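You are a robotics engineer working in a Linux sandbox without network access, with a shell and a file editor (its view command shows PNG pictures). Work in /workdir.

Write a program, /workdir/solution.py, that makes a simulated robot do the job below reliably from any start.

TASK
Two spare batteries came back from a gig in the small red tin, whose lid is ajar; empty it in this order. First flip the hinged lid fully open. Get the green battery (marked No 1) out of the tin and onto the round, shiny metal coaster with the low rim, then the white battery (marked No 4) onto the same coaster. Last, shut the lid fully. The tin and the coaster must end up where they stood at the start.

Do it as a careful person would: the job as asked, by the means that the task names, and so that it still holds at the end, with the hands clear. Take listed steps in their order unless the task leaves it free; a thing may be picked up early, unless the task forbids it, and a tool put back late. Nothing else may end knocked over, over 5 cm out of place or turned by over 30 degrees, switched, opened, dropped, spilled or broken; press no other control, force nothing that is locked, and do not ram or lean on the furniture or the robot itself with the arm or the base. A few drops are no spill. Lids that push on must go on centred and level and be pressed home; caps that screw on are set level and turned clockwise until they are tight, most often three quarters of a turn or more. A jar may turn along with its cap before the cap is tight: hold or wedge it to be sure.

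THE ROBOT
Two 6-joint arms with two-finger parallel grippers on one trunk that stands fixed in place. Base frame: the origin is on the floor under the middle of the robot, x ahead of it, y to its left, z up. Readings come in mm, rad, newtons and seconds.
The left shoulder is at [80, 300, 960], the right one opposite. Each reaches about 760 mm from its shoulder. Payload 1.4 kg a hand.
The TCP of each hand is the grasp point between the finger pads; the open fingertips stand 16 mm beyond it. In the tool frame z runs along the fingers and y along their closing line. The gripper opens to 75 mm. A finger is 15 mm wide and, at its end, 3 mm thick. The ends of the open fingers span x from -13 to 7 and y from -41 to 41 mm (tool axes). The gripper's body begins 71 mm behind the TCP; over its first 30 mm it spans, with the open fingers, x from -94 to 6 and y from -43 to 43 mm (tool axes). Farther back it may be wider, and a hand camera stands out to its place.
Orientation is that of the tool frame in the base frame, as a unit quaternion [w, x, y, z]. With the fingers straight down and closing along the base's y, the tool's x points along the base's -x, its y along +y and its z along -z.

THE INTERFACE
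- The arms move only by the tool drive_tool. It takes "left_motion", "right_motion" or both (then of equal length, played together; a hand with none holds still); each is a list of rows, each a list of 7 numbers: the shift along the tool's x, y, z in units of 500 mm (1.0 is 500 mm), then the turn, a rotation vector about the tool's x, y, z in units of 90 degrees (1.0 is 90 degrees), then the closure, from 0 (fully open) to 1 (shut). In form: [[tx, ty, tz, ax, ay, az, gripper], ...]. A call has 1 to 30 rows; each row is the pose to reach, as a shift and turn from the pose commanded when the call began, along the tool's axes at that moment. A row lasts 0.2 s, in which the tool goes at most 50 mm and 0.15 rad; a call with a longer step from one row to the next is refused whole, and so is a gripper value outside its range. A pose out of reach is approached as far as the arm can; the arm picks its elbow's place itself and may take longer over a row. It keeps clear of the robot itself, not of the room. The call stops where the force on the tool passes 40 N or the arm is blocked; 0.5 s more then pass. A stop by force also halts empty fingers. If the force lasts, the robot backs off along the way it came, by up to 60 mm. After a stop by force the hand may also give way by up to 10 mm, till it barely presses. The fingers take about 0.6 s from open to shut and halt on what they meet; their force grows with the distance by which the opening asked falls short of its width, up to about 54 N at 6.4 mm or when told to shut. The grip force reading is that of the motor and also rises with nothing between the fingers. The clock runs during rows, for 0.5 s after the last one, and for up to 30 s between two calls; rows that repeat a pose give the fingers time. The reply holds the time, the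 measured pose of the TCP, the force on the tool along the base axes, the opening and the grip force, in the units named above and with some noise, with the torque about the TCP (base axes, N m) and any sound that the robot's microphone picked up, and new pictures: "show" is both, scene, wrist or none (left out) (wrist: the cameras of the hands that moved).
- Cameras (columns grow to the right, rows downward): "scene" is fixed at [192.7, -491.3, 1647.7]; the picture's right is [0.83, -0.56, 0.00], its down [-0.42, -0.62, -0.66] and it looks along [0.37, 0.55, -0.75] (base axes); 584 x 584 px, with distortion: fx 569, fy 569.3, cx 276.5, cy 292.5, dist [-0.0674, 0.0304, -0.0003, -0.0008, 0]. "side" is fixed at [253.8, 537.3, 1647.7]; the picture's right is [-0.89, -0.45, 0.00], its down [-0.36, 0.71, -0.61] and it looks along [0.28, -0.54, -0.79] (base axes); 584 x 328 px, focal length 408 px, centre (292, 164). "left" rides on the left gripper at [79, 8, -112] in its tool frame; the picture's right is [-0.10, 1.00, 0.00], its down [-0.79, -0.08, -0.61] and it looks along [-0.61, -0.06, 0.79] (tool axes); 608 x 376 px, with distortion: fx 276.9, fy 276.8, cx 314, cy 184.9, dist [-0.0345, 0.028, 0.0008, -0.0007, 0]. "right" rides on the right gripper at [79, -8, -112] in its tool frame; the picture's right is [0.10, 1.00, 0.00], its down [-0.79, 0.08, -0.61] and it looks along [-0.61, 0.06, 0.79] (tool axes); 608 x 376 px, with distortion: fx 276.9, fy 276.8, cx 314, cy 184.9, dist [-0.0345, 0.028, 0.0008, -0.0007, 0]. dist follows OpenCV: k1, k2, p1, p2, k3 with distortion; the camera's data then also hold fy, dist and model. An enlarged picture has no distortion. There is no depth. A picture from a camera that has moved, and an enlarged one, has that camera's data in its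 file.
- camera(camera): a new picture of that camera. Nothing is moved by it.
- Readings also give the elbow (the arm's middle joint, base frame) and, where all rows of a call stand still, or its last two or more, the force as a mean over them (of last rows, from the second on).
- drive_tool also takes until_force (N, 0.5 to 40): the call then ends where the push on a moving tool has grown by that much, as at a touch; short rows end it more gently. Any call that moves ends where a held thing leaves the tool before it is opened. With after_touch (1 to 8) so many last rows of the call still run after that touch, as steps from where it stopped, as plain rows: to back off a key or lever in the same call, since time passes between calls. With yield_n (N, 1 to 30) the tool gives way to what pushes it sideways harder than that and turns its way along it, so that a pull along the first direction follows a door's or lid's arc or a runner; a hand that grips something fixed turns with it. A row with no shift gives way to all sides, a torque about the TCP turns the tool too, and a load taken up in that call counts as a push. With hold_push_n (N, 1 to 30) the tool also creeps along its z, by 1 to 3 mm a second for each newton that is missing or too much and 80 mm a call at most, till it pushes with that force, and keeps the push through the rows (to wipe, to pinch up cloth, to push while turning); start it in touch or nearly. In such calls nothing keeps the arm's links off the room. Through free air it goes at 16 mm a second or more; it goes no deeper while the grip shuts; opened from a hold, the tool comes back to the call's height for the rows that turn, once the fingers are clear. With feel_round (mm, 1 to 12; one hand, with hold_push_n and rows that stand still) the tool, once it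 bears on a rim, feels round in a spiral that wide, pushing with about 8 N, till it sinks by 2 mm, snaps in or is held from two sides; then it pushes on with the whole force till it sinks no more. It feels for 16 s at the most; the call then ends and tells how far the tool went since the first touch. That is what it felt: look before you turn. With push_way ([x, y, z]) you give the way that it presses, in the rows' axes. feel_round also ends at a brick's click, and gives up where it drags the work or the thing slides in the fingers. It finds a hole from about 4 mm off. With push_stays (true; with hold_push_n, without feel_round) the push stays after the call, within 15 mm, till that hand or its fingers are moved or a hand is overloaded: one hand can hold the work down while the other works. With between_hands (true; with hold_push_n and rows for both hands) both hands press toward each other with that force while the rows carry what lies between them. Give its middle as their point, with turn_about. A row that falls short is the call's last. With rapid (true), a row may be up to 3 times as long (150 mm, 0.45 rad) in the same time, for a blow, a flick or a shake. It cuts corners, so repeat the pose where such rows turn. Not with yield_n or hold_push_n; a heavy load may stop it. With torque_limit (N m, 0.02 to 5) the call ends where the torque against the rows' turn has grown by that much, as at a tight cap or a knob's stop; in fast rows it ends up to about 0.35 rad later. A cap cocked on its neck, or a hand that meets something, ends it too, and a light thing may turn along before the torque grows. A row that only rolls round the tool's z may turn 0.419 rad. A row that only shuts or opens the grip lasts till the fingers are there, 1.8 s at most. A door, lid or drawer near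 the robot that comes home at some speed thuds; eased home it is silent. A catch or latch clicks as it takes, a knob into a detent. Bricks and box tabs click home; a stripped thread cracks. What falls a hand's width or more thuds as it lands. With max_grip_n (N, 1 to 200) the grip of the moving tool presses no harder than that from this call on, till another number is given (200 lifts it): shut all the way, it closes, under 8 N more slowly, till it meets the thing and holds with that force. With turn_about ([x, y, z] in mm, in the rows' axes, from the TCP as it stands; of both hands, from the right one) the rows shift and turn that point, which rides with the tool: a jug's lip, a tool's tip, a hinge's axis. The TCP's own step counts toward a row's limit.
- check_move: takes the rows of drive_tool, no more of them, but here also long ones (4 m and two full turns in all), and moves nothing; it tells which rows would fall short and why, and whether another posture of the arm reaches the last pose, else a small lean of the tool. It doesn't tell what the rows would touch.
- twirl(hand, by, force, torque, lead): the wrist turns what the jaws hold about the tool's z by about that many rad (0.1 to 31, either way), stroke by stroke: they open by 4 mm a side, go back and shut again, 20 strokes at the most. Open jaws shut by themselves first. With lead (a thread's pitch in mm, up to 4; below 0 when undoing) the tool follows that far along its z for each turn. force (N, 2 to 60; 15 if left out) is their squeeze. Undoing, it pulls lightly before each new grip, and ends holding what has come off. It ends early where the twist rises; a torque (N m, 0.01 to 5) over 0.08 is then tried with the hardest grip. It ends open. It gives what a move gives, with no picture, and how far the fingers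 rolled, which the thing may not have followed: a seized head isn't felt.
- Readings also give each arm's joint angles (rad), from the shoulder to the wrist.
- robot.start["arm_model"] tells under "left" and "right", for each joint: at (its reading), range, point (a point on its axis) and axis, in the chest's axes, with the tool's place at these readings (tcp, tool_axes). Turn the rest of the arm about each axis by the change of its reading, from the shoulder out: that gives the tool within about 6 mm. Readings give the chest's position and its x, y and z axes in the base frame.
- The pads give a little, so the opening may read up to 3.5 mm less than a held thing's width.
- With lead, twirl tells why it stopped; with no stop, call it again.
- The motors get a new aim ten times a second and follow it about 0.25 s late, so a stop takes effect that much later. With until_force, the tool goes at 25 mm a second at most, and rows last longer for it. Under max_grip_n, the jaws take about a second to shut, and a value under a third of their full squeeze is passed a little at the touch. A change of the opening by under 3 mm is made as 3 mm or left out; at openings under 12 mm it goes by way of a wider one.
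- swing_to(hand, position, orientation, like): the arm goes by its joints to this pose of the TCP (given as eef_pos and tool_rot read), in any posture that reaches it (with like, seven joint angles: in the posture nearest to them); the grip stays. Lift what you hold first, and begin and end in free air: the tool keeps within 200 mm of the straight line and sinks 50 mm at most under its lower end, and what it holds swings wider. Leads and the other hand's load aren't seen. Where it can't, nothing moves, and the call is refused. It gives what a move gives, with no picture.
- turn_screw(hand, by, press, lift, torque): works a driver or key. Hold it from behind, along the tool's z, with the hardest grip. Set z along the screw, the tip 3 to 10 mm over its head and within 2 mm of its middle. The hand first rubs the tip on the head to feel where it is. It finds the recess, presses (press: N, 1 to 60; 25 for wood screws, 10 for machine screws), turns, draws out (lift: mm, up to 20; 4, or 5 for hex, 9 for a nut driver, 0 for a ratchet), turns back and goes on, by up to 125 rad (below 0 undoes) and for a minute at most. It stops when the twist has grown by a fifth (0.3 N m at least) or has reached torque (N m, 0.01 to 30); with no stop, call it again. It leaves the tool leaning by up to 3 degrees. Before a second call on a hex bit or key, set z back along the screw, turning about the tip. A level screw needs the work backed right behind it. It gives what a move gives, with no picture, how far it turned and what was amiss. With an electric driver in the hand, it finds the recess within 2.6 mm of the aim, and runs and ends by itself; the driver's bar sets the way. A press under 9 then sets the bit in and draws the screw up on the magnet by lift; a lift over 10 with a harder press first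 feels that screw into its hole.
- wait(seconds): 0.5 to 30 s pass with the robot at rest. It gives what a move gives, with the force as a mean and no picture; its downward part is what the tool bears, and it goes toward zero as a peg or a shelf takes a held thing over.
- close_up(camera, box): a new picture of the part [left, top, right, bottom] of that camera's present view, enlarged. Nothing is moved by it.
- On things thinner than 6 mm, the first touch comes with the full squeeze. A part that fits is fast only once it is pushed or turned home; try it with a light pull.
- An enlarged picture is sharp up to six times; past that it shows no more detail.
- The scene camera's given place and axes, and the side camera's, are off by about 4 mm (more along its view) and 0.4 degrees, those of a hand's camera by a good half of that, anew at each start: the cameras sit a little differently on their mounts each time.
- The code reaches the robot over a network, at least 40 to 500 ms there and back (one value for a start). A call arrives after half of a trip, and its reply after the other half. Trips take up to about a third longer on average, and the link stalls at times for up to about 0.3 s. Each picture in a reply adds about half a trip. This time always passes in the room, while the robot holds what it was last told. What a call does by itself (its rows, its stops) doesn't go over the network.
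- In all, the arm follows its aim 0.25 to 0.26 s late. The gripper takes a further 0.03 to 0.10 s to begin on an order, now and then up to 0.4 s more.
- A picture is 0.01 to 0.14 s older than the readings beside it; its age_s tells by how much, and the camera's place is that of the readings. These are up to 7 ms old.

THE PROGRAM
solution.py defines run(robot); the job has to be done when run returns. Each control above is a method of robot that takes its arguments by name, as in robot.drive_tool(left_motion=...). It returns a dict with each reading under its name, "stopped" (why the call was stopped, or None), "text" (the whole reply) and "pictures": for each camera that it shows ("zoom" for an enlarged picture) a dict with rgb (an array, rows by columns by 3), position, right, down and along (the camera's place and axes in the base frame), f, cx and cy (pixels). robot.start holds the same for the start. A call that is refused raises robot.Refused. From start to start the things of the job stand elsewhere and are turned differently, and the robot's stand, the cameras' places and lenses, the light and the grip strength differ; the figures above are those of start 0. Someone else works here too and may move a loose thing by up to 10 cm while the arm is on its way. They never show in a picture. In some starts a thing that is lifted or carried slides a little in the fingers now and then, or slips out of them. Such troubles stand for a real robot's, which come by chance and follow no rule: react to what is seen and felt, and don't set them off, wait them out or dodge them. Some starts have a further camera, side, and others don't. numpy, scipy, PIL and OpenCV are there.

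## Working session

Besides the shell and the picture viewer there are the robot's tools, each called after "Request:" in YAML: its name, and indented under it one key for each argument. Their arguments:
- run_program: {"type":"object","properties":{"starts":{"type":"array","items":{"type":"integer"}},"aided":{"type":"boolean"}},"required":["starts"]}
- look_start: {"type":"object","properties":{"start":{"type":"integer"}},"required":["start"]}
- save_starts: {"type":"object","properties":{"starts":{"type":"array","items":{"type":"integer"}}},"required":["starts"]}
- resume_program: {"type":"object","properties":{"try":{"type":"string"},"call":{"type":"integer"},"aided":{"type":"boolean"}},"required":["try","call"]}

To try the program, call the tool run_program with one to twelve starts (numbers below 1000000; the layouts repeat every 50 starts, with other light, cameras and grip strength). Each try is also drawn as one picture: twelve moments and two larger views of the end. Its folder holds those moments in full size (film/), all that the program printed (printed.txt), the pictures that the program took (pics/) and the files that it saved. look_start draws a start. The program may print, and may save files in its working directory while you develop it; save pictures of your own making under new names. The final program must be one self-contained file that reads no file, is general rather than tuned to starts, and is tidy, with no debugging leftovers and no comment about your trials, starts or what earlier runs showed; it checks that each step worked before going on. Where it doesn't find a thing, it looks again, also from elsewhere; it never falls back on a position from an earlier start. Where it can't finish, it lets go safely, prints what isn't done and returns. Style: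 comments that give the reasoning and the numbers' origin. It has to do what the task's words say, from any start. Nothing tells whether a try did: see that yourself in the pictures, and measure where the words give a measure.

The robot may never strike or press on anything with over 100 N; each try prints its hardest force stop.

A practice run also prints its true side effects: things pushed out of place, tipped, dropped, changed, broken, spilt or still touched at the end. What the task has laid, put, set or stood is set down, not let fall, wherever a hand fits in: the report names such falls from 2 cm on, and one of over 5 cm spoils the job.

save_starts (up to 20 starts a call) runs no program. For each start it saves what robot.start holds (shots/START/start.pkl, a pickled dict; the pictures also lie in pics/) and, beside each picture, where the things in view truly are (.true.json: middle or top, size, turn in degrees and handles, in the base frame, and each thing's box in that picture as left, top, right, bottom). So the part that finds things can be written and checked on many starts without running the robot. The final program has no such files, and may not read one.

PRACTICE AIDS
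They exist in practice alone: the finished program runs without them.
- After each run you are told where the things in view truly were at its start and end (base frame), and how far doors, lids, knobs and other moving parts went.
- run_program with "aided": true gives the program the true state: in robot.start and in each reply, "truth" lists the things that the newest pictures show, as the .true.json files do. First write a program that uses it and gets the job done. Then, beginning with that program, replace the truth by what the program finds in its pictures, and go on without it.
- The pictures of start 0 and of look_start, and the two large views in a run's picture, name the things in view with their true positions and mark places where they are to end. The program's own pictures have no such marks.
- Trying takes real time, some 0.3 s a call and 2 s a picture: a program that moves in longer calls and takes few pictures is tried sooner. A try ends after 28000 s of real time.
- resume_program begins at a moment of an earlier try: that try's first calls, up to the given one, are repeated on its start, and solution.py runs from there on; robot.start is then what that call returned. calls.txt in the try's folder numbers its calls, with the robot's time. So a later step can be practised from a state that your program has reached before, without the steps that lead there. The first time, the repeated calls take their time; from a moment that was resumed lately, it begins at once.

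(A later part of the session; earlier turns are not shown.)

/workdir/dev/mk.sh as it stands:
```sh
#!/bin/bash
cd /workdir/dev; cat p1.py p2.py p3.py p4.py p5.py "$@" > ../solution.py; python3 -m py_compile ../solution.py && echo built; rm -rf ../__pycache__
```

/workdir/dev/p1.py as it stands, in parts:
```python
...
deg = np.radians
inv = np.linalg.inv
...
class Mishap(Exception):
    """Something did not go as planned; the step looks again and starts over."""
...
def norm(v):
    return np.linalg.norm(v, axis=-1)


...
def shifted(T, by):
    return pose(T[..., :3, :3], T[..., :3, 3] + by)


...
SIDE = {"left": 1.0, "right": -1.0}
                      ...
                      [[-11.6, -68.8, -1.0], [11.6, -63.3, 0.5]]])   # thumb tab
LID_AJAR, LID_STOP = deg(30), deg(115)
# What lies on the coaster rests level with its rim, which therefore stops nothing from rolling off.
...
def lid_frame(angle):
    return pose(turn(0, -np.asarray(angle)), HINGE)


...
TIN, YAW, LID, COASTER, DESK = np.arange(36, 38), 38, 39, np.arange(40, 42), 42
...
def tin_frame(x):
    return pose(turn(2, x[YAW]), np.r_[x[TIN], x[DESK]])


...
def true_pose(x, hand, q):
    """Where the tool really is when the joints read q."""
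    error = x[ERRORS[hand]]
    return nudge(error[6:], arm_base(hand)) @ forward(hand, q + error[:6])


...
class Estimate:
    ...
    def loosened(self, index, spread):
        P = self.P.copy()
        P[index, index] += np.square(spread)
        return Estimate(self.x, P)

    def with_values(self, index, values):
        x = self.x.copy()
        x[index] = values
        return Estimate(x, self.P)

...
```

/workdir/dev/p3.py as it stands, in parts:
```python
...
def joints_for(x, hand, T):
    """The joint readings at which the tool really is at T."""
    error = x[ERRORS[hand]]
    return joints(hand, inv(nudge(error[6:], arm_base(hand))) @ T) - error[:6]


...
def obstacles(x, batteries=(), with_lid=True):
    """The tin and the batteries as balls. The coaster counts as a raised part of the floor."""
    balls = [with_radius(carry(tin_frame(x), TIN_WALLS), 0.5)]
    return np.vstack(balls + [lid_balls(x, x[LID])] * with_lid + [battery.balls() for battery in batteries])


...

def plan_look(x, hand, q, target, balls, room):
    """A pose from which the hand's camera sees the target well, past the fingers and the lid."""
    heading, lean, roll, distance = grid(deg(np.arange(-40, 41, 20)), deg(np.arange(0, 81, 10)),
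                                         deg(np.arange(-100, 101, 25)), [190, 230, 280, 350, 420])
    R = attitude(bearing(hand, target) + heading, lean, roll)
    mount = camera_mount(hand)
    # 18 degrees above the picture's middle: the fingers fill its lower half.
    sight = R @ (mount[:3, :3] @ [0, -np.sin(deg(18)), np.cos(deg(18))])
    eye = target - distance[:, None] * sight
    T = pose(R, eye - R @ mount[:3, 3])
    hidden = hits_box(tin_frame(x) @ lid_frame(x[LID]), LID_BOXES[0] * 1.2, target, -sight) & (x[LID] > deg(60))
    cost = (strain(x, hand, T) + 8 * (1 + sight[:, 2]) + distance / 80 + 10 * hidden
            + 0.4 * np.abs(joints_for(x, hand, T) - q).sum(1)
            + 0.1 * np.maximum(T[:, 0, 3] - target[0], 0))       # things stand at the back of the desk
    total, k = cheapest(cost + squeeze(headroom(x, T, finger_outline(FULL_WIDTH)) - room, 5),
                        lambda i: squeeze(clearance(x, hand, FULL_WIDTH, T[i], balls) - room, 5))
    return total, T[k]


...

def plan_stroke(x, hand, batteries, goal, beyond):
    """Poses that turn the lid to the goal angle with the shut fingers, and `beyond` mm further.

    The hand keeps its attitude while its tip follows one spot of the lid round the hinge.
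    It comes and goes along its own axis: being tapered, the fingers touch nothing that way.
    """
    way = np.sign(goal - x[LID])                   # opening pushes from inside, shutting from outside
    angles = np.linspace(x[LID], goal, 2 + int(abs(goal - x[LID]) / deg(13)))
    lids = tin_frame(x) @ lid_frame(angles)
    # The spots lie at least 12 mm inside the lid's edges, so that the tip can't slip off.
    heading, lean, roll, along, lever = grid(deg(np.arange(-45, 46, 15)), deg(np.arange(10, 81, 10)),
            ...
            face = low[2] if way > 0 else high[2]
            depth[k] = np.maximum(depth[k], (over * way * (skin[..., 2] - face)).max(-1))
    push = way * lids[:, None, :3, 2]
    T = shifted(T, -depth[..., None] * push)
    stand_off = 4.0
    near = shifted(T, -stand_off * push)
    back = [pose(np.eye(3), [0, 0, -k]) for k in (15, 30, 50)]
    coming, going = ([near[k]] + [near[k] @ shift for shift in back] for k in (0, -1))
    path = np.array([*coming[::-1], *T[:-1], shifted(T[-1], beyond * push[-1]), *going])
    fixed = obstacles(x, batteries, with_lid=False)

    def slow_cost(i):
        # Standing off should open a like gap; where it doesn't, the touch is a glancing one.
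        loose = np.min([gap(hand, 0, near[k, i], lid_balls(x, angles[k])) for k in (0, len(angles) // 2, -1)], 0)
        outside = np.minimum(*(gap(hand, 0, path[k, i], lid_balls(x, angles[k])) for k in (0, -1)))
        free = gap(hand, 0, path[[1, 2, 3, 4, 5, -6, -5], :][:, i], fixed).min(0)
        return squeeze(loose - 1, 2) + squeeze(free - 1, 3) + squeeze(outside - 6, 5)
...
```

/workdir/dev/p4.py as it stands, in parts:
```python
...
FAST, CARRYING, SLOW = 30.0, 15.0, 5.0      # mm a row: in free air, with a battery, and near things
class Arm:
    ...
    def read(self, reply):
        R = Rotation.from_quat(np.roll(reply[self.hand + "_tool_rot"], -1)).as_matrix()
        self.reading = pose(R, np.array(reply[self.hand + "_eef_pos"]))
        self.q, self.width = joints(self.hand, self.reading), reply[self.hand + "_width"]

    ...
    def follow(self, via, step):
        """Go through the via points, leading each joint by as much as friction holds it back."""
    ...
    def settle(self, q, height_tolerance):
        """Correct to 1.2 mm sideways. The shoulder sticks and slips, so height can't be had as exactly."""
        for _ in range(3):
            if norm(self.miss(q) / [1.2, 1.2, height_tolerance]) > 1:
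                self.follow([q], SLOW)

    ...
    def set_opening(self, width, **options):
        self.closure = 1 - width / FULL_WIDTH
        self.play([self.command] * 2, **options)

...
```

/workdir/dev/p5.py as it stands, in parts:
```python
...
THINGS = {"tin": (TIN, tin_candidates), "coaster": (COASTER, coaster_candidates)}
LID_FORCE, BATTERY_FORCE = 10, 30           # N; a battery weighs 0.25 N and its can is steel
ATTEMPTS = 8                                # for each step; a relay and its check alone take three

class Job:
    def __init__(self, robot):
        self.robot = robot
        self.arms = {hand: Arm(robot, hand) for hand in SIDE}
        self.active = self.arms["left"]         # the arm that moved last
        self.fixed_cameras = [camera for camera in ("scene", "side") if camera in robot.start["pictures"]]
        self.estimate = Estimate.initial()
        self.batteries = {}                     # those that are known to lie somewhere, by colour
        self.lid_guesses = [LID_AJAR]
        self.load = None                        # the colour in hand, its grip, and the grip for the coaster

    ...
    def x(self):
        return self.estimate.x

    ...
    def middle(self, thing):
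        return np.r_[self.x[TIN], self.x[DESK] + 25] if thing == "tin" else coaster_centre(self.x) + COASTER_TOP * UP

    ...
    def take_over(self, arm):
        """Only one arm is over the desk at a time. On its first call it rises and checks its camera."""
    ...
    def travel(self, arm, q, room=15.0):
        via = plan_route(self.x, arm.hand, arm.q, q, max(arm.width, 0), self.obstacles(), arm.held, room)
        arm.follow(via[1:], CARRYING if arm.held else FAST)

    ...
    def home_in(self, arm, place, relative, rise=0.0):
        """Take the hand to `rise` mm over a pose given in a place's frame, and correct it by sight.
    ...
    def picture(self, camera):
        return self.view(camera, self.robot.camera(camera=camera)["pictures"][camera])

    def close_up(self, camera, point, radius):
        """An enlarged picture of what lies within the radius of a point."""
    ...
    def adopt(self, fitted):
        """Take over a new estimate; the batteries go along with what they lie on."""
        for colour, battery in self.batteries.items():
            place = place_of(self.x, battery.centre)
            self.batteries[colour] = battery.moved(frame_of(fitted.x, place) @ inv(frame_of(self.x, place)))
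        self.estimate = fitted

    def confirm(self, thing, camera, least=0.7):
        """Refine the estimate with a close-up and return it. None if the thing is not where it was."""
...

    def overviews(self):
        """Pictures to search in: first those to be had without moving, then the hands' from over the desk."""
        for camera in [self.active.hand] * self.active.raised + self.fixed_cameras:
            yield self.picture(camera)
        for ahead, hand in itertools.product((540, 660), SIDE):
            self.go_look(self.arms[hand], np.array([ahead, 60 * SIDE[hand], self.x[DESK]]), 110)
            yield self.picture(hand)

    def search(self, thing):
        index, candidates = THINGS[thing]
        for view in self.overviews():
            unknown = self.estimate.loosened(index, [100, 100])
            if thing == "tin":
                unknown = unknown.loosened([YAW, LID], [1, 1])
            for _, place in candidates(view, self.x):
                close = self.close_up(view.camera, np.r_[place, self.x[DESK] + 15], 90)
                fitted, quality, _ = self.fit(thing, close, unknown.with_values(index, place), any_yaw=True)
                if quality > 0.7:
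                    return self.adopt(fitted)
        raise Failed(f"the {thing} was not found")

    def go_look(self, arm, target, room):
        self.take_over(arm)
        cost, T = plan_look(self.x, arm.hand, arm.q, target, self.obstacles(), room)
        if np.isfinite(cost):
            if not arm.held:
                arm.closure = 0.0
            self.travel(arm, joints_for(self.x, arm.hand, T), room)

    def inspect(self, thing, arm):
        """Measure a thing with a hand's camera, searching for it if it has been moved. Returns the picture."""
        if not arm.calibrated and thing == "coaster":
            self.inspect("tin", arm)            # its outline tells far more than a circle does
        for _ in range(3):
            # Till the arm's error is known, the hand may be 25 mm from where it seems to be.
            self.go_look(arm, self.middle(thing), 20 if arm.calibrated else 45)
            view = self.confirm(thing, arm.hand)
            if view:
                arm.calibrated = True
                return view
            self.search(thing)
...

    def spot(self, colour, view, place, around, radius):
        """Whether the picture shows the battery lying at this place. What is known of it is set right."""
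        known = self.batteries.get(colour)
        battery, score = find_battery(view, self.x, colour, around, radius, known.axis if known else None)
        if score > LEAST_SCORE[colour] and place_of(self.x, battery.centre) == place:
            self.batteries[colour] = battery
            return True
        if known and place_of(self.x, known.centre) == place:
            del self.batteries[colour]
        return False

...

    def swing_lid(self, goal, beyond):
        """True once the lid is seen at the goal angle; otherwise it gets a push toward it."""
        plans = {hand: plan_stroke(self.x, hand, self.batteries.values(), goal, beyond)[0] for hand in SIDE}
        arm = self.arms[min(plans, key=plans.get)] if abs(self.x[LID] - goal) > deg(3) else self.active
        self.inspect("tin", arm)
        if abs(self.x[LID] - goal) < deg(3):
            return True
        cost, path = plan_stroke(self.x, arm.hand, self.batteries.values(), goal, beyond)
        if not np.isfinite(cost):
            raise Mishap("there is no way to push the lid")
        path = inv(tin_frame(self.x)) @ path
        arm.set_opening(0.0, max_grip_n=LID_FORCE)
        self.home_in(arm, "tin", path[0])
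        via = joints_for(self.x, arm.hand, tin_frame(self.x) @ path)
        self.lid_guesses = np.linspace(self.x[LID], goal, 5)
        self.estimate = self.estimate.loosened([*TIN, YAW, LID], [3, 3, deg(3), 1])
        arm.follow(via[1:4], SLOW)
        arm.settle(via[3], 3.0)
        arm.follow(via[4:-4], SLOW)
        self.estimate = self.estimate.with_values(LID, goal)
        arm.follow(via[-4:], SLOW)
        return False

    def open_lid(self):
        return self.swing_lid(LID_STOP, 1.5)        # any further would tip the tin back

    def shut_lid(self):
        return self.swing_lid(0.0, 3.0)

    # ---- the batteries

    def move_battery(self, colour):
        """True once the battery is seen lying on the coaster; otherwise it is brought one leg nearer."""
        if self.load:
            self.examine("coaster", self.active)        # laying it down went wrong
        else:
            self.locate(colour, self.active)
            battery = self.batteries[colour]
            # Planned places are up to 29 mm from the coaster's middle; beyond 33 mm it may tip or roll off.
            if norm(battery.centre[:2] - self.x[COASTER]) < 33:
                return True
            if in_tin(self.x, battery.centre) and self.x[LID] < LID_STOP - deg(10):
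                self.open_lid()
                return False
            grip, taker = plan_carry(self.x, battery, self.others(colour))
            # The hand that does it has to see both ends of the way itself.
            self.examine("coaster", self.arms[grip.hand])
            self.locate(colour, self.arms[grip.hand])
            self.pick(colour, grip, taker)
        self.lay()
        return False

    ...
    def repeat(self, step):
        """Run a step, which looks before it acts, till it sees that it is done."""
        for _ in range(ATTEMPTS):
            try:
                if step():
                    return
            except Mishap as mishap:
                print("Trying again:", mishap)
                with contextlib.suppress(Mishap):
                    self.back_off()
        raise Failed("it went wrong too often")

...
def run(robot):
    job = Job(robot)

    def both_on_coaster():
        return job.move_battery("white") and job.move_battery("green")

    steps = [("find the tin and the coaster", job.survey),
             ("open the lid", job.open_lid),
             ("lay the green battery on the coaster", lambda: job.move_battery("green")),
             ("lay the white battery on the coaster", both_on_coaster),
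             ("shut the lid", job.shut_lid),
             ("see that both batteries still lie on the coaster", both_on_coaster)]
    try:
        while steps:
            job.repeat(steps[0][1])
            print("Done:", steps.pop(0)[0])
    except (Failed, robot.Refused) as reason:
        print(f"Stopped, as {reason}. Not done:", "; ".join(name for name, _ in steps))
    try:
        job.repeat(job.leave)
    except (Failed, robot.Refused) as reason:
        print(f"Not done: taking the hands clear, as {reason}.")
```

View /tmp/a.png

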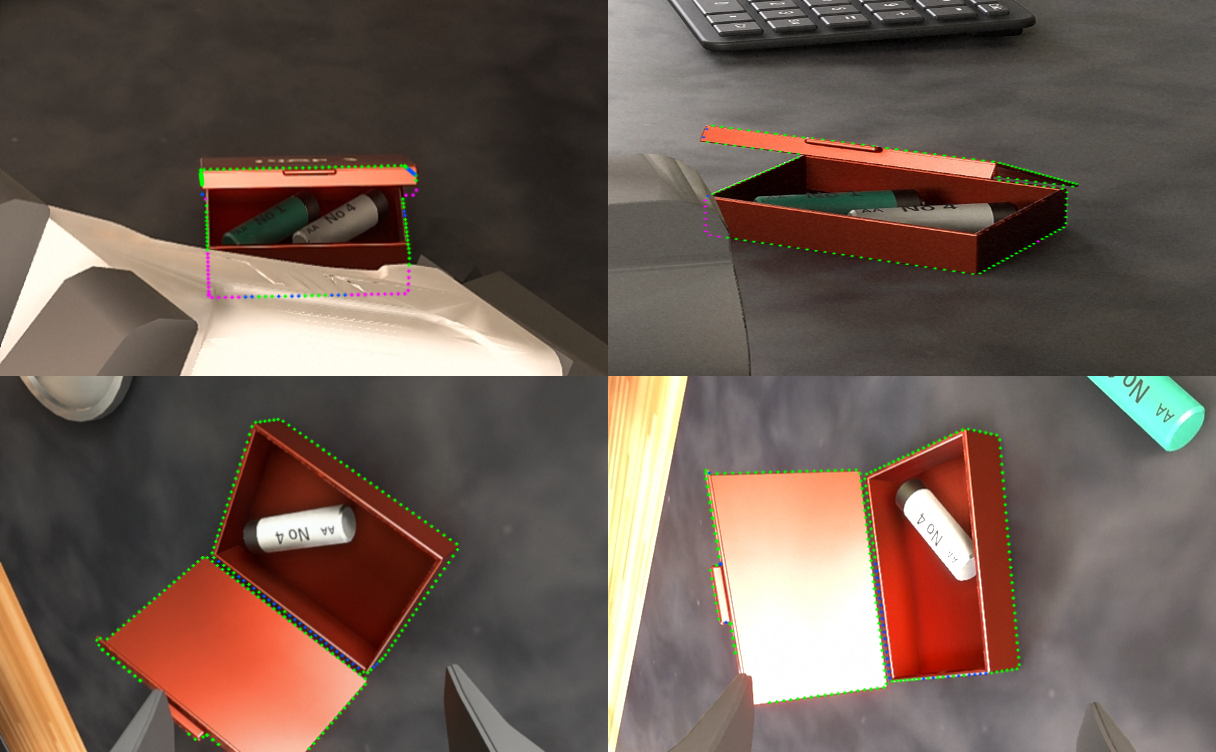

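```bash
cd /workdir/dev; python3 - <<'EOF'
s=open('p3.py').read()
s=s.replace('''def plan_stroke(x, hand, batteries, goal, beyond):
    """Poses that turn the lid to the goal angle with the shut fingers, and `beyond` mm further.
''','''def plan_stroke(x, hand, batteries, goal):
    """Poses that turn the lid to the goal angle with the shut fingers: four to come, the stroke, four to go.
''')
s=s.replace("path = np.array([*coming[::-1], *T[:-1], shifted(T[-1], beyond * push[-1]), *going])","path = np.array([*coming[::-1], *T, *going])")
s=s.replace('''def plan_look(x, hand, q, target, balls, room):
    """A pose from which the hand's camera sees the target well, past the fingers and the lid."""''','''def plan_look(x, hand, q, target, balls, room, shunned):
    """A pose from which the hand's camera sees the target well, past the fingers and the lid.

    The camera keeps away from the shunned places, from where looking has led nowhere before.
    """''')
s=s.replace('''            + 0.4 * np.abs(joints_for(x, hand, T) - q).sum(1)
''','''            + 0.4 * np.abs(joints_for(x, hand, T) - q).sum(1)
            + sum(4 * np.exp(-(norm(eye - place) / 50)**2) for place in shunned)
''')
open('p3.py','w').write(s)

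s=open('p5.py').read()
s=s.replace('''        self.load = None  ''','''        self.eye, self.shunned = None, []       # where the last look was taken from, and those that didn't help
        self.load = None  ''')
a=s.index("    def overviews");b=s.index("    def spot(")
s=s[:a]+'''    def overviews(self):
        """Sets of pictures to search in: first those to be had without moving, then the hands' from over the desk."""
        yield map(self.picture, self.fixed_cameras + [self.active.hand] * self.active.raised)
        for ahead, hand in itertools.product((540, 660), SIDE):
            self.go_look(self.arms[hand], np.array([ahead, 60 * SIDE[hand], self.x[DESK]]), 110)
            yield [self.picture(hand)]

    def search(self, thing):
        """Find a thing with no regard to where it was."""
        index, candidates = THINGS[thing]
        unknown = self.estimate.loosened(index, [100, 100])
        if thing == "tin":
            unknown = unknown.loosened([YAW, LID], [1, 1])
        for views in self.overviews():
            best = None, 0.72                   # other round things fit the coaster's rim by up to 0.7
            for view, place in ((view, place) for view in views for _, place in candidates(view, self.x)):
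                close = self.close_up(view.camera, np.r_[place, self.x[DESK] + 15], 90)
                fit = self.fit(thing, close, unknown.with_values(index, place), any_yaw=True)
                best = max(best, fit, key=lambda fit: fit[1])
                if best[1] > 0.9:
                    break
            if best[0]:
                return self.adopt(best[0])
        raise Mishap(f"the {thing} was not found")

    def go_look(self, arm, target, room):
        self.take_over(arm)
        cost, T = plan_look(self.x, arm.hand, arm.q, target, self.obstacles(), room, self.shunned)
        if np.isfinite(cost):
            if not arm.held:
                arm.closure = 0.0
            self.travel(arm, joints_for(self.x, arm.hand, T), room)
            self.eye = (T @ arm.mount)[:3, 3]

    def inspect(self, thing, arm):
        """Measure a thing with a hand's camera and return the picture. If it isn't there, search for it."""
        if not arm.calibrated and thing == "coaster":
            self.inspect("tin", arm)            # its outline tells far more than a circle does
        # Till the arm's error is known, the hand may be 25 mm from where it seems to be.
        self.go_look(arm, self.middle(thing), 20 if arm.calibrated else 45)
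        view = self.confirm(thing, arm.hand)
        if not view:
            self.search(thing)
            raise Mishap(f"the {thing} was not seen where it was expected")
        arm.calibrated = True
        return view

'''+s[b:]
s=s.replace("        for view in self.overviews():\n            if view.camera in self.fixed_cameras:","        for view in itertools.chain.from_iterable(self.overviews()):\n            if view.camera in self.fixed_cameras:")
a=s.index("    def swing_lid");b=s.index("    # ---- the batteries")
s=s[:a]+'''    def swing_lid(self, goal):
        """True once the lid is seen within 2 degrees of the goal angle; otherwise it gets a push toward it."""
        arm = self.active
        if abs(self.x[LID] - goal) > deg(2):
            arm = self.arms[min(SIDE, key=lambda hand: plan_stroke(self.x, hand, self.batteries.values(), goal)[0])]
        self.inspect("tin", arm)
        if abs(self.x[LID] - goal) < deg(2):
            return True
        cost, path = plan_stroke(self.x, arm.hand, self.batteries.values(), goal)
        if not np.isfinite(cost):
            raise Mishap("there is no way to push the lid")
        path, opening = inv(tin_frame(self.x)) @ path, goal > self.x[LID]
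        arm.set_opening(0.0, max_grip_n=LID_FORCE)
        self.home_in(arm, "tin", path[0])
        path, outward = tin_frame(self.x) @ path, (tin_frame(self.x) @ lid_frame(goal))[:3, 2]
        via = joints_for(self.x, arm.hand, path)
        # Unseen, the fingertip is good to about 3 mm: opening stops 5 mm short, shutting presses 3 mm further.
        end = joints_for(self.x, arm.hand, shifted(path[-5], (-5 if opening else -3) * outward))
        self.lid_guesses = np.linspace(self.x[LID], goal, 5)
        self.estimate = self.estimate.loosened([*TIN, YAW, LID], [3, 3, deg(3), 1])
        arm.follow(via[1:4], SLOW)
        arm.settle(via[3], 3.0)
        arm.follow([*via[4:-5], end], SLOW)
        self.estimate = self.estimate.with_values(LID, goal)
        if opening:
            self.ease_lid(arm, goal, outward)
        arm.follow(via[-4:] + arm.q - via[-5], SLOW)
        return False

    def ease_lid(self, arm, goal, outward):
        """The last degrees go by sight: at the stop under 1 N, too little to feel, tips the tin, and the batteries roll."""
        for _ in range(6):
            if not self.confirm("tin", arm.hand, 0.55) or self.x[LID] > goal - deg(0.7):
                return
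            # The tip is 44 mm or more from the hinge, so this push can't be too long.
            T = shifted(true_pose(self.x, arm.hand, arm.q), 38 * (goal - self.x[LID]) * outward)
            self.estimate = self.estimate.loosened([*TIN, LID], [0.5, 0.5, deg(5)])
            arm.follow([joints_for(self.x, arm.hand, T)], SLOW)

'''+s[b:]
s=s.replace("                self.open_lid()\n","                self.swing_lid(LID_OPEN)\n").replace("LID_STOP - deg(10)","LID_OPEN - deg(10)")
s=s.replace('("open the lid", job.open_lid)','("open the lid", lambda: job.swing_lid(LID_OPEN))').replace('("shut the lid", job.shut_lid)','("shut the lid", lambda: job.swing_lid(0.0))')
s=s.replace('''                print("Trying again:", mishap)
                with''','''                print("Trying again:", mishap)
                self.shunned += [self.eye] * (self.eye is not None)
                with''')
s=s.replace("ATTEMPTS = 8                                # for each step; a relay and its check alone take three","ATTEMPTS = 12                               # for each step; a relay and its check alone take three")
open('p5.py','w').write(s)
s=open('p1.py').read()
s=s.replace("LID_AJAR, LID_STOP = deg(30), deg(115)","LID_AJAR, LID_OPEN = deg(30), deg(114)    # the hinge's stop is at 115 degrees")
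open('p1.py','w').write(s)
EOF
grep -n LID_STOP p*.py; ./mk.sh dbg.py
```

```text
built
```

Request:
run_program:
  starts: [21,4]
  aided: true

```text
start 21: the program ran to its end; ended at 453 s after 182 calls; force stops 0; side effects: none; picture: runs/016_start21/film.png
truly, at the start (base frame, mm): pick tin lid middle [621.0, 1.0, 971.0], turned to 29.6 degrees (shut 0.0, open 115.0); rechargeable battery middle [608.0, 10.0, 942.0], turned -90.0 degrees; metal coaster middle [780.0, -126.0, 937.0], turned -148.0 degrees; rechargeable battery middle [633.0, -11.0, 942.0], turned -90.0 degrees; keypad full stop key middle [620.0, 288.0, 946.0], slid to -0.0 (shut 0.0, open 2.0); keypad zero key middle [620.0, 316.0, 946.0], slid to -0.0 (shut 0.0, open 2.0); clear key middle [620.0, 269.0, 946.0], slid to -0.0 (shut 0.0, open 2.0); right arrow key middle [620.0, 349.0, 946.0], slid to -0.0 (shut 0.0, open 2.0); down arrow key middle [620.0, 368.0, 946.0], slid to -0.0 (shut 0.0, open 2.0); left arrow key middle [620.0, 386.0, 946.0], slid to -0.0 (shut 0.0, open 2.0); keypad two key middle [640.0, 306.0, 947.0], slid to -0.0 (shut 0.0, open 2.0); keypad three key middle [640.0, 288.0, 947.0], slid to -0.0 (shut 0.0, open 2.0); keypad one key middle [640.0, 325.0, 947.0], slid to -0.0 (shut 0.0, open 2.0); keypad enter key middle [640.0, 269.0, 947.0], slid to -0.0 (shut 0.0, open 2.0); right control key middle [620.0, 416.0, 946.0], slid to -0.0 (shut 0.0, open 2.0); up arrow key middle [640.0, 368.0, 947.0], slid to -0.0 (shut 0.0, open 2.0)
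truly, at the end (base frame, mm): pick tin lid middle [617.0, -3.0, 954.0], turned to -0.0 degrees (shut 0.0, open 115.0); rechargeable battery middle [778.0, -149.0, 948.0], turned -44.0 degrees; metal coaster middle [780.0, -126.0, 937.0], turned -148.0 degrees; rechargeable battery middle [759.0, -126.0, 948.0], turned -41.0 degrees; keypad full stop key middle [620.0, 288.0, 946.0], slid to -0.0 (shut 0.0, open 2.0); keypad zero key middle [620.0, 316.0, 946.0], slid to -0.0 (shut 0.0, open 2.0); clear key middle [620.0, 269.0, 946.0], slid to -0.0 (shut 0.0, open 2.0); right arrow key middle [620.0, 349.0, 946.0], slid to -0.0 (shut 0.0, open 2.0); down arrow key middle [620.0, 368.0, 946.0], slid to -0.0 (shut 0.0, open 2.0); left arrow key middle [620.0, 386.0, 946.0], slid to -0.0 (shut 0.0, open 2.0); keypad three key middle [640.0, 288.0, 947.0], slid to -0.0 (shut 0.0, open 2.0); keypad two key middle [640.0, 306.0, 947.0], slid to -0.0 (shut 0.0, open 2.0); keypad enter key middle [640.0, 269.0, 947.0], slid to -0.0 (shut 0.0, open 2.0); keypad one key middle [640.0, 325.0, 947.0], slid to -0.0 (shut 0.0, open 2.0); up arrow key middle [640.0, 368.0, 947.0], slid to -0.0 (shut 0.0, open 2.0); right control key middle [620.0, 416.0, 946.0], slid to -0.0 (shut 0.0, open 2.0)
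truly, parts that move: pick tin lid turns from 0 (shut) to 115 (open) degrees: 29.6 at the start, -0 to 115 on the way, -0 at the end; keypad full stop key slides from 0 (shut) to 2 (open) mm: -0 at the start, -0 to -0 on the way, -0 at the end; keypad zero key slides from 0 (shut) to 2 (open) mm: -0 at the start, -0 to -0 on the way, -0 at the end; clear key slides from 0 (shut) to 2 (open) mm: -0 at the start, -0 to -0 on the way, -0 at the end; right arrow key slides from 0 (shut) to 2 (open) mm: -0 at the start, -0 to -0 on the way, -0 at the end; down arrow key slides from 0 (shut) to 2 (open) mm: -0 at the start, -0 to -0 on the way, -0 at the end; left arrow key slides from 0 (shut) to 2 (open) mm: -0 at the start, -0 to -0 on the way, -0 at the end; keypad two key slides from 0 (shut) to 2 (open) mm: -0 at the start, -0 to -0 on the way, -0 at the end
 1.  -0.7  0.2] w 75.1 t 383.6 F [3.6, 0.5, 0.9]
    left to [ 555.5   26.  1053.7] miss [0.8 1.3 2.2] w 74.8 t 390.7 F [-4.1, 4.1, -1.9]
  [57] fit tin left q 0.98 s 1.1 tin [619.6   5.7] yaw -40.0 lid 114.4 co [ 777.9 -120.4] desk 933.3 0.1s
    open 0.0 -> 0.0 t 397.6
    left to [ 613.6  108.1 1037.9] miss [-2.2  0.6 -4. ] w 0.0 t 406.4 F [-5.0, -0.7, -0.7]
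  [58] fit tin left q 0.87 s 2.6 tin [618.9   5.9] yaw -39.9 lid 114.5 co [ 777.5 -120.3] desk 933.4 0.1s
    left to [ 613.9  109.3 1033.7] miss [-0.4 -0.   3.9] w 0.0 t 409.1 F [3.6, 0.0, 1.0]
    left to [ 613.9  109.3 1033.7] miss [-0.8 -0.6  3.9] w 0.0 t 411.1 F [1.7, 0.3, -0.6]
    left to [ 613.9  109.3 1033.7] miss [-0.3 -0.   2. ] w 0.0 t 412.8 F [10.9, 0.1, 2.3]
  [59] fit tin left q 0.95 s 1.3 tin [618.8   5.9] yaw -39.8 lid 114.5 co [ 777.5 -120.3] desk 933.3 0.1s
    left to [ 614.1  108.7 1034.5] miss [ 0.3 -0.   2.2] w 0.0 t 415.3 F [0.5, 0.9, -1.1]
    left to [ 636.6   71.1 1010.6] miss [-0.9  0.9 -1.4] w 0.0 t 419.5 F [-5.8, 1.1, -0.2]
    left to [ 636.6   71.1 1010.6] miss [-0.4 -0.4  8. ] w 0.0 t 421.2 F [7.0, 0.3, 0.9]
    left to [ 636.6   71.1 1010.6] miss [-0.4  0.5 -1.6] w 0.0 t 423.2 F [-0.7, 0.7, -1.5]
TEXT heard: thud
    left to [587.4  11.8 980.6] miss [-2.8  1.4 -2.5] w 0.0 t 431.2 F [5.8, -1.0, 1.3]
    left to [ 568.    48.1 1011.2] miss [0.5 1.4 2.5] w 0.0 t 435.9 F [4.3, -1.9, -0.6]
    left to [ 576.2   49.4 1052.5] miss [-0.  -0.8  0.2] w 74.8 t 439.9 F [-7.3, 2.5, -3.6]
  [60] fit tin left q 1.00 s 1.1 tin [617.1   3.9] yaw -39.4 lid -0.6 co [ 777.5 -120.3] desk 933.2 0.1s
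Done: shut the lid
    left to [ 624.    -8.5 1070.7] miss [ 0.7 -0.5  2.9] w 74.8 t 443.4 F [-3.3, 1.2, -0.4]
  [61] fit coaster left q 0.92 s 1.1 tin [616.7   3.7] yaw -39.4 lid -0.7 co [ 777.6 -120.3] desk 933.1 0.1s
  [62] green 0.81 coaster [ 776.2 -144.1  948.1] yaw 46 true [ 778. -149.  948.] 0.2s
  [63] white 0.82 coaster [ 757.1 -121.5  948.1] yaw 46 true [ 759. -126.  948.] 0.3s
    left to [ 624.5   -8.2 1072.1] miss [-0.7  0.2  1.1] w 74.8 t 446.9 F [-8.3, 3.2, -1.2]
  [64] fit coaster left q 0.98 s 0.3 tin [616.7   3.7] yaw -39.4 lid -0.7 co [ 777.6 -120.3] desk 933.1 0.1s
  [65] green 0.82 coaster [ 775.9 -143.8  948.1] yaw 48 true [ 778. -149.  948.] 0.2s
  [66] white 0.82 coaster [ 757.  -121.4  948.1] yaw 47 true [ 759. -126.  948.] 0.3s
Done: see that both batteries still lie on the coaster
    left to [ 431.  300. 1060.] miss [0.9 1.3 0.6] w 74.8 t 453.1 F [3.4, -0.2, 1.8]

start 4: the program ran to its end; ended at 256 s after 113 calls; force stops 0; side effects: none; picture: runs/016_start4/film.png
truly, at the start (base frame, mm): pick tin lid middle [571.0, 51.0, 971.0], turned to 29.6 degrees (shut 0.0, open 115.0); rechargeable battery middle [558.0, 60.0, 942.0], turned -90.0 degrees; metal coaster middle [488.0, -80.0, 937.0], turned 70.0 degrees; rechargeable battery middle [583.0, 40.0, 942.0], turned -90.0 degrees; clear key middle [570.0, 319.0, 946.0], slid to -0.0 (shut 0.0, open 2.0); keypad full stop key middle [570.0, 338.0, 946.0], slid to -0.0 (shut 0.0, open 2.0); keypad zero key middle [570.0, 366.0, 946.0], slid to -0.0 (shut 0.0, open 2.0); right arrow key middle [570.0, 399.0, 946.0], slid to -0.0 (shut 0.0, open 2.0); keypad enter key middle [590.0, 319.0, 947.0], slid to -0.0 (shut 0.0, open 2.0); keypad three key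 middle [590.0, 338.0, 947.0], slid to -0.0 (shut 0.0, open 2.0); down arrow key middle [570.0, 418.0, 946.0], slid to -0.0 (shut 0.0, open 2.0); keypad two key middle [590.0, 356.0, 947.0], slid to -0.0 (shut 0.0, open 2.0); keypad one key middle [590.0, 375.0, 947.0], slid to -0.0 (shut 0.0, open 2.0); left arrow key middle [570.0, 436.0, 946.0], slid to -0.0 (shut 0.0, open 2.0); keypad equals key middle [611.0, 319.0, 948.0], slid to -0.0 (shut 0.0, open 2.0); up arrow key middle [590.0, 418.0, 947.0], slid to -0.0 (shut 0.0, open 2.0)
truly, at the end (base frame, mm): pick tin lid middle [567.0, 47.0, 954.0], turned to -0.0 degrees (shut 0.0, open 115.0); rechargeable battery middle [490.0, -65.0, 948.0], turned -132.0 degrees; metal coaster middle [488.0, -80.0, 937.0], turned 70.0 degrees; rechargeable battery middle [474.0, -94.0, 948.0], turned -131.0 degrees; clear key middle [570.0, 319.0, 946.0], slid to -0.0 (shut 0.0, open 2.0); keypad full stop key middle [570.0, 338.0, 946.0], slid to -0.0 (shut 0.0, open 2.0); keypad zero key middle [570.0, 366.0, 946.0], slid to -0.0 (shut 0.0, open 2.0); right arrow key middle [570.0, 399.0, 946.0], slid to -0.0 (shut 0.0, open 2.0); keypad enter key middle [590.0, 319.0, 947.0], slid to -0.0 (shut 0.0, open 2.0); keypad three key middle [590.0, 338.0, 947.0], slid to -0.0 (shut 0.0, open 2.0); keypad two key middle [590.0, 356.0, 947.0], slid to -0.0 (shut 0.0, open 2.0); down arrow key middle [570.0, 418.0, 946.0], slid to -0.0 (shut 0.0, open 2.0); keypad one key middle [590.0, 375.0, 947.0], slid to -0.0 (shut 0.0, open 2.0); left arrow key middle [570.0, 436.0, 946.0], slid to -0.0 (shut 0.0, open 2.0); keypad equals key middle [611.0, 319.0, 948.0], slid to -0.0 (shut 0.0, open 2.0); keypad six key middle [611.0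, 338.0, 948.0], slid to -0.0 (shut 0.0, open 2.0)
truly, parts that move: pick tin lid turns from 0 (shut) to 115 (open) degrees: 29.6 at the start, -0 to 113.8 on the way, -0 at the end; clear key slides from 0 (shut) to 2 (open) mm: -0 at the start, -0 to -0 on the way, -0 at the end; keypad full stop key slides from 0 (shut) to 2 (open) mm: -0 at the start, -0 to -0 on the way, -0 at the end; keypad zero key slides from 0 (shut) to 2 (open) mm: -0 at the start, -0 to -0 on the way, -0 at the end; right arrow key slides from 0 (shut) to 2 (open) mm: -0 at the start, -0 to -0 on the way, -0 at the end; keypad enter key slides from 0 (shut) to 2 (open) mm: -0 at the start, -0 to -0 on the way, -0 at the end; keypad three key slides from 0 (shut) to 2 (open) mm: -0 at the start, -0 to -0 on the way, -0 at the end; down arrow key slides from 0 (shut) to 2 (open) mm: -0 at the start, -0 to -0 on the way, -0 at the end
r [494.2 -66.2 945.6] yaw -43 true [490. -65. 948.] 0.2s
  [41] white 0.69 coaster [477.6 -95.8 945.6] yaw -38 true [474. -94. 948.] 0.4s
Done: lay the white battery on the coaster
    left to [ 524.5   72.9 1049.4] miss [ 0.7 -0.6 -1.4] w 75.1 t 199.2 F [-1.0, 1.0, -2.0]
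  [42] fit tin left q 0.99 s 0.9 tin [575.4  50. ] yaw -39.6 lid 114.1 co [492.3 -81.3] desk 930.6 0.1s
    open 0.0 -> 0.0 t 206.0
    left to [ 574.7  154.4 1027.7] miss [-2.7  0.1 -1.5] w 0.0 t 213.2 F [1.3, -1.0, 1.9]
  [43] fit tin left q 0.93 s 0.8 tin [575.3  50.1] yaw -39.6 lid 114.1 co [492.3 -81.2] desk 930.6 0.1s
    left to [ 574.6  153.8 1027.8] miss [-0.   0.3  3.3] w 0.0 t 215.4 F [6.0, -0.3, 1.2]
    left to [ 574.6  153.8 1027.8] miss [0.4 0.2 1.3] w 0.0 t 217.0 F [-2.7, -0.2, -1.7]
  [44] fit tin left q 0.85 s 0.6 tin [575.3  50.2] yaw -39.5 lid 114.1 co [492.3 -81.2] desk 930.5 0.1s
    left to [595.7 121.3 995.8] miss [-2.  -0.5 -1.4] w 0.0 t 221.8 F [0.1, 0.2, 1.3]
    left to [595.7 121.3 995.8] miss [0.3 0.6 3.5] w 0.0 t 223.6 F [7.4, -0.9, 1.7]
    left to [595.7 121.3 995.8] miss [-1.4 -1.1 -2.4] w 0.0 t 225.2 F [5.9, -0.6, 1.5]
    left to [595.7 121.3 995.8] miss [-0.1  0.6 -0.5] w 0.0 t 226.8 F [10.1, 0.3, 2.7]
TEXT heard: thud
    left to [545.3  60.5 966.6] miss [-1.7 -0.2 -2.5] w 0.0 t 234.1 F [4.4, -0.6, 1.4]
    left to [ 525.9   92.8 1005.1] miss [-1.4  1.6  1.4] w 0.0 t 238.5 F [3.4, -1.7, 0.0]
    left to [ 528.    98.6 1036.9] miss [-1.2 -0.4 -1.7] w 75.1 t 243.3 F [-1.3, 0.0, -3.3]
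  [45] fit tin left q 1.00 s 0.5 tin [574.9  50.7] yaw -38.3 lid -0.4 co [492.3 -81.1] desk 930.6 0.1s
Done: shut the lid
    left to [ 451.6  -45.2 1032. ] miss [-1.7  0.8  2.7] w 75.1 t 246.8 F [-0.2, 0.1, 0.7]
  [46] fit coaster left q 0.96 s 0.3 tin [574.7  50.6] yaw -38.3 lid -0.4 co [492.3 -81.2] desk 930.5 0.1s
  [47] green 0.71 coaster [493.2 -66.2 945.5] yaw -43 true [490. -65. 948.] 0.2s
  [48] white 0.87 coaster [478.6 -95.4 945.5] yaw -42 true [474. -94. 948.] 0.4s
    left to [ 451.9  -45.1 1031.8] miss [-1.5  0.2 -1. ] w 75.1 t 249.9 F [1.2, -0.4, 1.3]
  [49] fit coaster left q 0.94 s 0.8 tin [574.8  50.6] yaw -38.3 lid -0.3 co [492.3 -81.2] desk 930.5 0.1s
  [50] green 0.73 coaster [492.8 -66.3 945.5] yaw -43 true [490. -65. 948.] 0.2s
  [51] white 0.88 coaster [478.4 -95.3 945.5] yaw -42 true [474. -94. 948.] 0.4s
Done: see that both batteries still lie on the coaster
    left to [ 336.   302.1 1060. ] miss [-0.5 -0.7 -1.7] w 75.1 t 255.7 F [3.1, -1.7, 1.8]
```

```bash
cd /workdir/dev; cat > show.sh <<'EOF'
#!/bin/bash
# compact log of a run
cut -c1-170 /workdir/runs/$1*/printed.txt | grep -v "^    \(left\|right\) to" | sed 's/ tin \[/ t[/; s/ yaw / y/; s/ desk / d/; s/ [0-9.]*s$//; s/  */ /g; s/ co \[[^]]*\]\( d[0-9.]*\)/&/' | grep -v "${2:-zzzz}"
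EOF
./show.sh 016_start21 | sed -n '8,75p'; sed -n '/fit tin right/,/Done: open/p' ../runs/016_start21/printed.txt | sed -n '8,22p' | cut -c1-130
```

```text
 [7] fit tin right q 0.99 s 1.9 t[626.6 2.7] y-40.6 lid 29.9 co [ 786. -126.1] d932.3
 open 0.0 -> 0.0 t 27.5
 [8] fit tin right q 1.00 s 2.0 t[627.9 2.5] y-40.5 lid 29.8 co [ 787.3 -126.1] d931.2
 [9] fit tin right q 1.00 s 1.1 t[627.9 2.6] y-40.6 lid 29.8 co [ 787.3 -126. ] d931.4
 [10] fit tin right q 0.99 s 1.2 t[627.1 4. ] y-40.6 lid 108.3 co [ 787.6 -126. ] d931.2
 [11] fit tin right q 0.99 s 1.0 t[627.1 4.1] y-40.6 lid 113.1 co [ 787.6 -125.9] d931.3
 [12] fit tin right q 0.99 s 0.2 t[627.1 4.1] y-40.6 lid 113.5 co [ 787.7 -125.9] d931.3
 [13] fit tin right q 0.95 s 2.1 t[626.8 3.2] y-40.3 lid 114.1 co [ 787.3 -126. ] d931.6
Done: open the lid
 [14] fit tin right q 0.95 s 0.8 t[626.7 3.1] y-40.3 lid 114.3 co [ 787.2 -125.9] d931.7
 [15] green 0.88 t[614.3 12.5 940.7] y-1 true [608. 10. 942.]
 [16] white 0.92 t[638.8 -8.1 940.7] y-2 true [633. -11. 942.]
PLAN left 50/-8 -> right 50/21
 [17] fit tin left q 0.99 s 3.5 t[620. 5.6] y-39.8 lid 114.2 co [ 781.8 -123. ] d932.2
 [18] fit coaster left q 1.00 s 2.1 t[620.7 3.6] y-40.0 lid 114.2 co [ 781.1 -122.4] d932.0
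 [19] fit tin left q 1.00 s 1.0 t[620.9 3.7] y-40.0 lid 114.2 co [ 781. -122.4] d932.1
 [20] green 0.81 t[608.5 13. 941.1] y-2 true [608. 10. 942.]
 [21] white 0.83 t[633. -7.9 941.1] y-5 true [633. -11. 942.]
PICK green cost 13.7 w 20.0 at [609. 16. 949.4]
 open 20.0 -> 20.0 t 110.0
 [22] fit tin left q 1.00 s 1.9 t[619.4 4.3] y-39.7 lid 114.3 co [ 779.9 -121.6] d932.8
 open 0.0 -> 13.2 t 123.5
LAY green cost 4.4 at [579.6 -83.7 939.8] y-15 twist 0 slope 0
 open 16.3 -> 16.2 t 141.5
 [23] fit tin left q 1.00 s 1.7 t[618.7 2.5] y-40.0 lid 114.3 co [ 779.3 -121.3] d933.1
 [24] fit coaster left q 1.00 s 0.8 t[618.6 3.3] y-39.9 lid 114.3 co [ 779.3 -121.4] d933.1
 [25] green 0.82 mat [580.1 -82.2 940.1] y-13 true [581. -86. 940.]
PLAN right 50/21 -> right 50/21
 [26] fit coaster right q 1.00 s 1.4 t[618.7 2.9] y-39.9 lid 114.2 co [ 779.3 -121.2] d933.2
 [27] fit tin right q 0.76 s 2.2 t[619.3 4.2] y-39.9 lid 114.3 co [ 779.1 -121.1] d933.3
 [28] fit coaster right q 0.00 s 0.0 t[619.3 4.2] y-39.9 lid 114.3 co [ 779.1 -121.1] d933.3
 [29] green 0.90 mat [580.9 -82.4 940.3] y-14 true [581. -86. 940.]
PICK green cost 4.9 w 32.0 at [553.1 -75.7 948.5]
 open 32.0 -> 32.9 t 178.2
 open 0.0 -> 13.2 t 196.5
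LAY green cost 15.9 at [ 770.3 -137.4 955.5] y38 twist -35 slope -6
 [30] fit coaster right q 0.89 s 2.6 t[619.3 4.9] y-39.9 lid 114.2 co [ 779.5 -121.2] d933.0
 [31] fit coaster right q 0.92 s 0.8 t[619.3 4.9] y-39.9 lid 114.2 co [ 779.6 -121.2] d933.0
 open 16.3 -> 16.2 t 219.3
 [32] fit coaster right q 0.94 s 1.2 t[619.5 4.9] y-39.9 lid 114.2 co [ 778.1 -120.8] d933.0
 [33] green 0.64 coaster [ 775. -143.4 948. ] y48 true [ 778. -149. 948.]
Done: lay the green battery on the coaster
 [34] fit tin right q 0.92 s 1.3 t[619.1 4.9] y-39.8 lid 114.3 co [ 778.8 -120.8] d933.0
 [35] white 0.94 t[631.1 -6. 942. ] y-0 true [632. -11. 942.]
PLAN left 50/-8 -> right 50/21
 [36] fit coaster left q 1.00 s 0.7 t[618.9 5. ] y-39.8 lid 114.3 co [ 778.7 -120.4] d933.1
 [37] green 0.82 coaster [ 777.4 -144.4 948.1] y46 true [ 778. -149. 948.]
 [38] fit tin left q 0.99 s 1.5 t[619.1 5.2] y-39.7 lid 114.4 co [ 778.6 -120.5] d933.2
 [39] white 0.85 t[631.2 -6.4 942.2] y-6 true [632. -11. 942.]
PICK white cost 7.0 w 20.0 at [631.7 -5.5 950.5]
 open 20.0 -> 20.0 t 257.5
 [40] fit tin left q 0.99 s 1.0 t[619.3 5.1] y-39.8 lid 114.4 co [ 778.8 -120.6] d933.2
 open 0.0 -> 13.2 t 271.5
LAY white cost 4.4 at [579. -82.7 940.2] y-15 twist 0 slope 0
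 open 16.3 -> 16.2 t 289.5
 [41] fit tin left q 1.00 s 1.1 t[618.7 4. ] y-40.0 lid 114.4 co [ 778.6 -120.5] d933.3
 [42] fit coaster left q 0.94 s 1.5 t[619.7 3.7] y-40.0 lid 114.4 co [ 778.5 -120.4] d933.3
 [43] white 0.89 mat [581. -85.5 940.3] y-14 true [579. -87. 940.]
PLAN right 50/21 -> right 50/21
 [44] fit coaster right q 0.99 s 1.1 t[619.6 3.7] y-40.0 lid 114.4 co [ 778.8 -120.4] d933.3
 [45] green 0.64 coaster [ 776. -143. 948.3] y48 true [ 778. -149. 948.]
 [46] fit tin right q 0.78 s 2.1 t[619.7 5.1] y-39.9 lid 114.4 co [ 778.6 -120.5] d933.4
 [47] fit coaster right q 0.00 s 0.0 t[619.7 5.1] y-39.9 lid 114.4 co [ 778.6 -120.5] d933.4
 [48] white 0.93 mat [578.9 -83. 940.4] y-13 true [579. -87. 940.]
PICK white cost 4.9 w 32.0 at [551.1 -76.3 948.7]
 open 32.0 -> 31.6 t 325.9
 open 0.0 -> 13.2 t 340.1
LAY white cost 13.2 at [ 756.6 -115.9 955.3] y46 twist -31 slope -6
    right to [563.7 -42.9 987.2] miss [-1.1  0.9 -0.2] w 0.0 t 43.6 F [-1.4, -0.7, -1.2]
    right to [563.7 -42.9 987.2] miss [-0.5 -1.  -1.2] w 0.0 t 45.4 F [1.4, 0.6, 1.2]
    right to [563.7 -42.9 987.2] miss [-0.2 -0.8  0. ] w 0.0 t 47.2 F [1.2, 0.7, 0.1]
    right to [601.7 -22.3 962.1] miss [2.6 0.3 3.8] w 0.0 t 51.3 F [-5.8, -2.4, -0.5]
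    right to [601.7 -22.3 962.1] miss [1.3 0.8 2.3] w 0.0 t 53.1 F [-3.9, -2.4, -0.2]
    right to [601.7 -22.3 962.1] miss [-0.7  0.4  1.3] w 0.0 t 54.9 F [-6.3, -2.8, -0.7]
    right to [ 644.9   28.4 1001.5] miss [0.5 0.3 0.6] w 0.0 t 60.9 F [-7.7, -3.4, -1.9]
  [10] fit tin right q 0.99 s 1.2 tin [627.1   4. ] yaw -40.6 lid 108.3 co [ 787.6 -126. ] desk 931.2 0.1s
    right to [646.6  30.7 999.4] miss [-0.5 -0.3  0.8] w 0.0 t 63.4 F [-8.9, -5.1, -2.2]
  [11] fit tin right q 0.99 s 1.0 tin [627.1   4.1] yaw -40.6 lid 113.1 co [ 787.6 -125.9] desk 931.3 0.1s
    right to [647.5  31.4 998.4] miss [ 0.1  0.2 -0.1] w 0.0 t 66.0 F [-7.4, -3.5, -0.7]
  [12] fit tin right q 0.99 s 0.2 tin [627.1   4.1] yaw -40.6 lid 113.5 co [ 787.7 -125.9] desk 931.3 0.1s
    right to [ 606.7    7.7 1024.9] miss [0.2 0.2 3.5] w 0.0 t 71.5 F [5.9, 2.5, 0.6]
    right to [ 565.3  -31.7 1029.7] miss [-1.1 -1.5  0.1] w 75.1 t 75.7 F [0.1, 0.9, -1.4]
  [13] fit tin right q 0.95 s 2.1 tin [626.8   3.2] yaw -40.3 lid 114.1 co [ 787.3 -126. ] desk 931.6 0.1s
```

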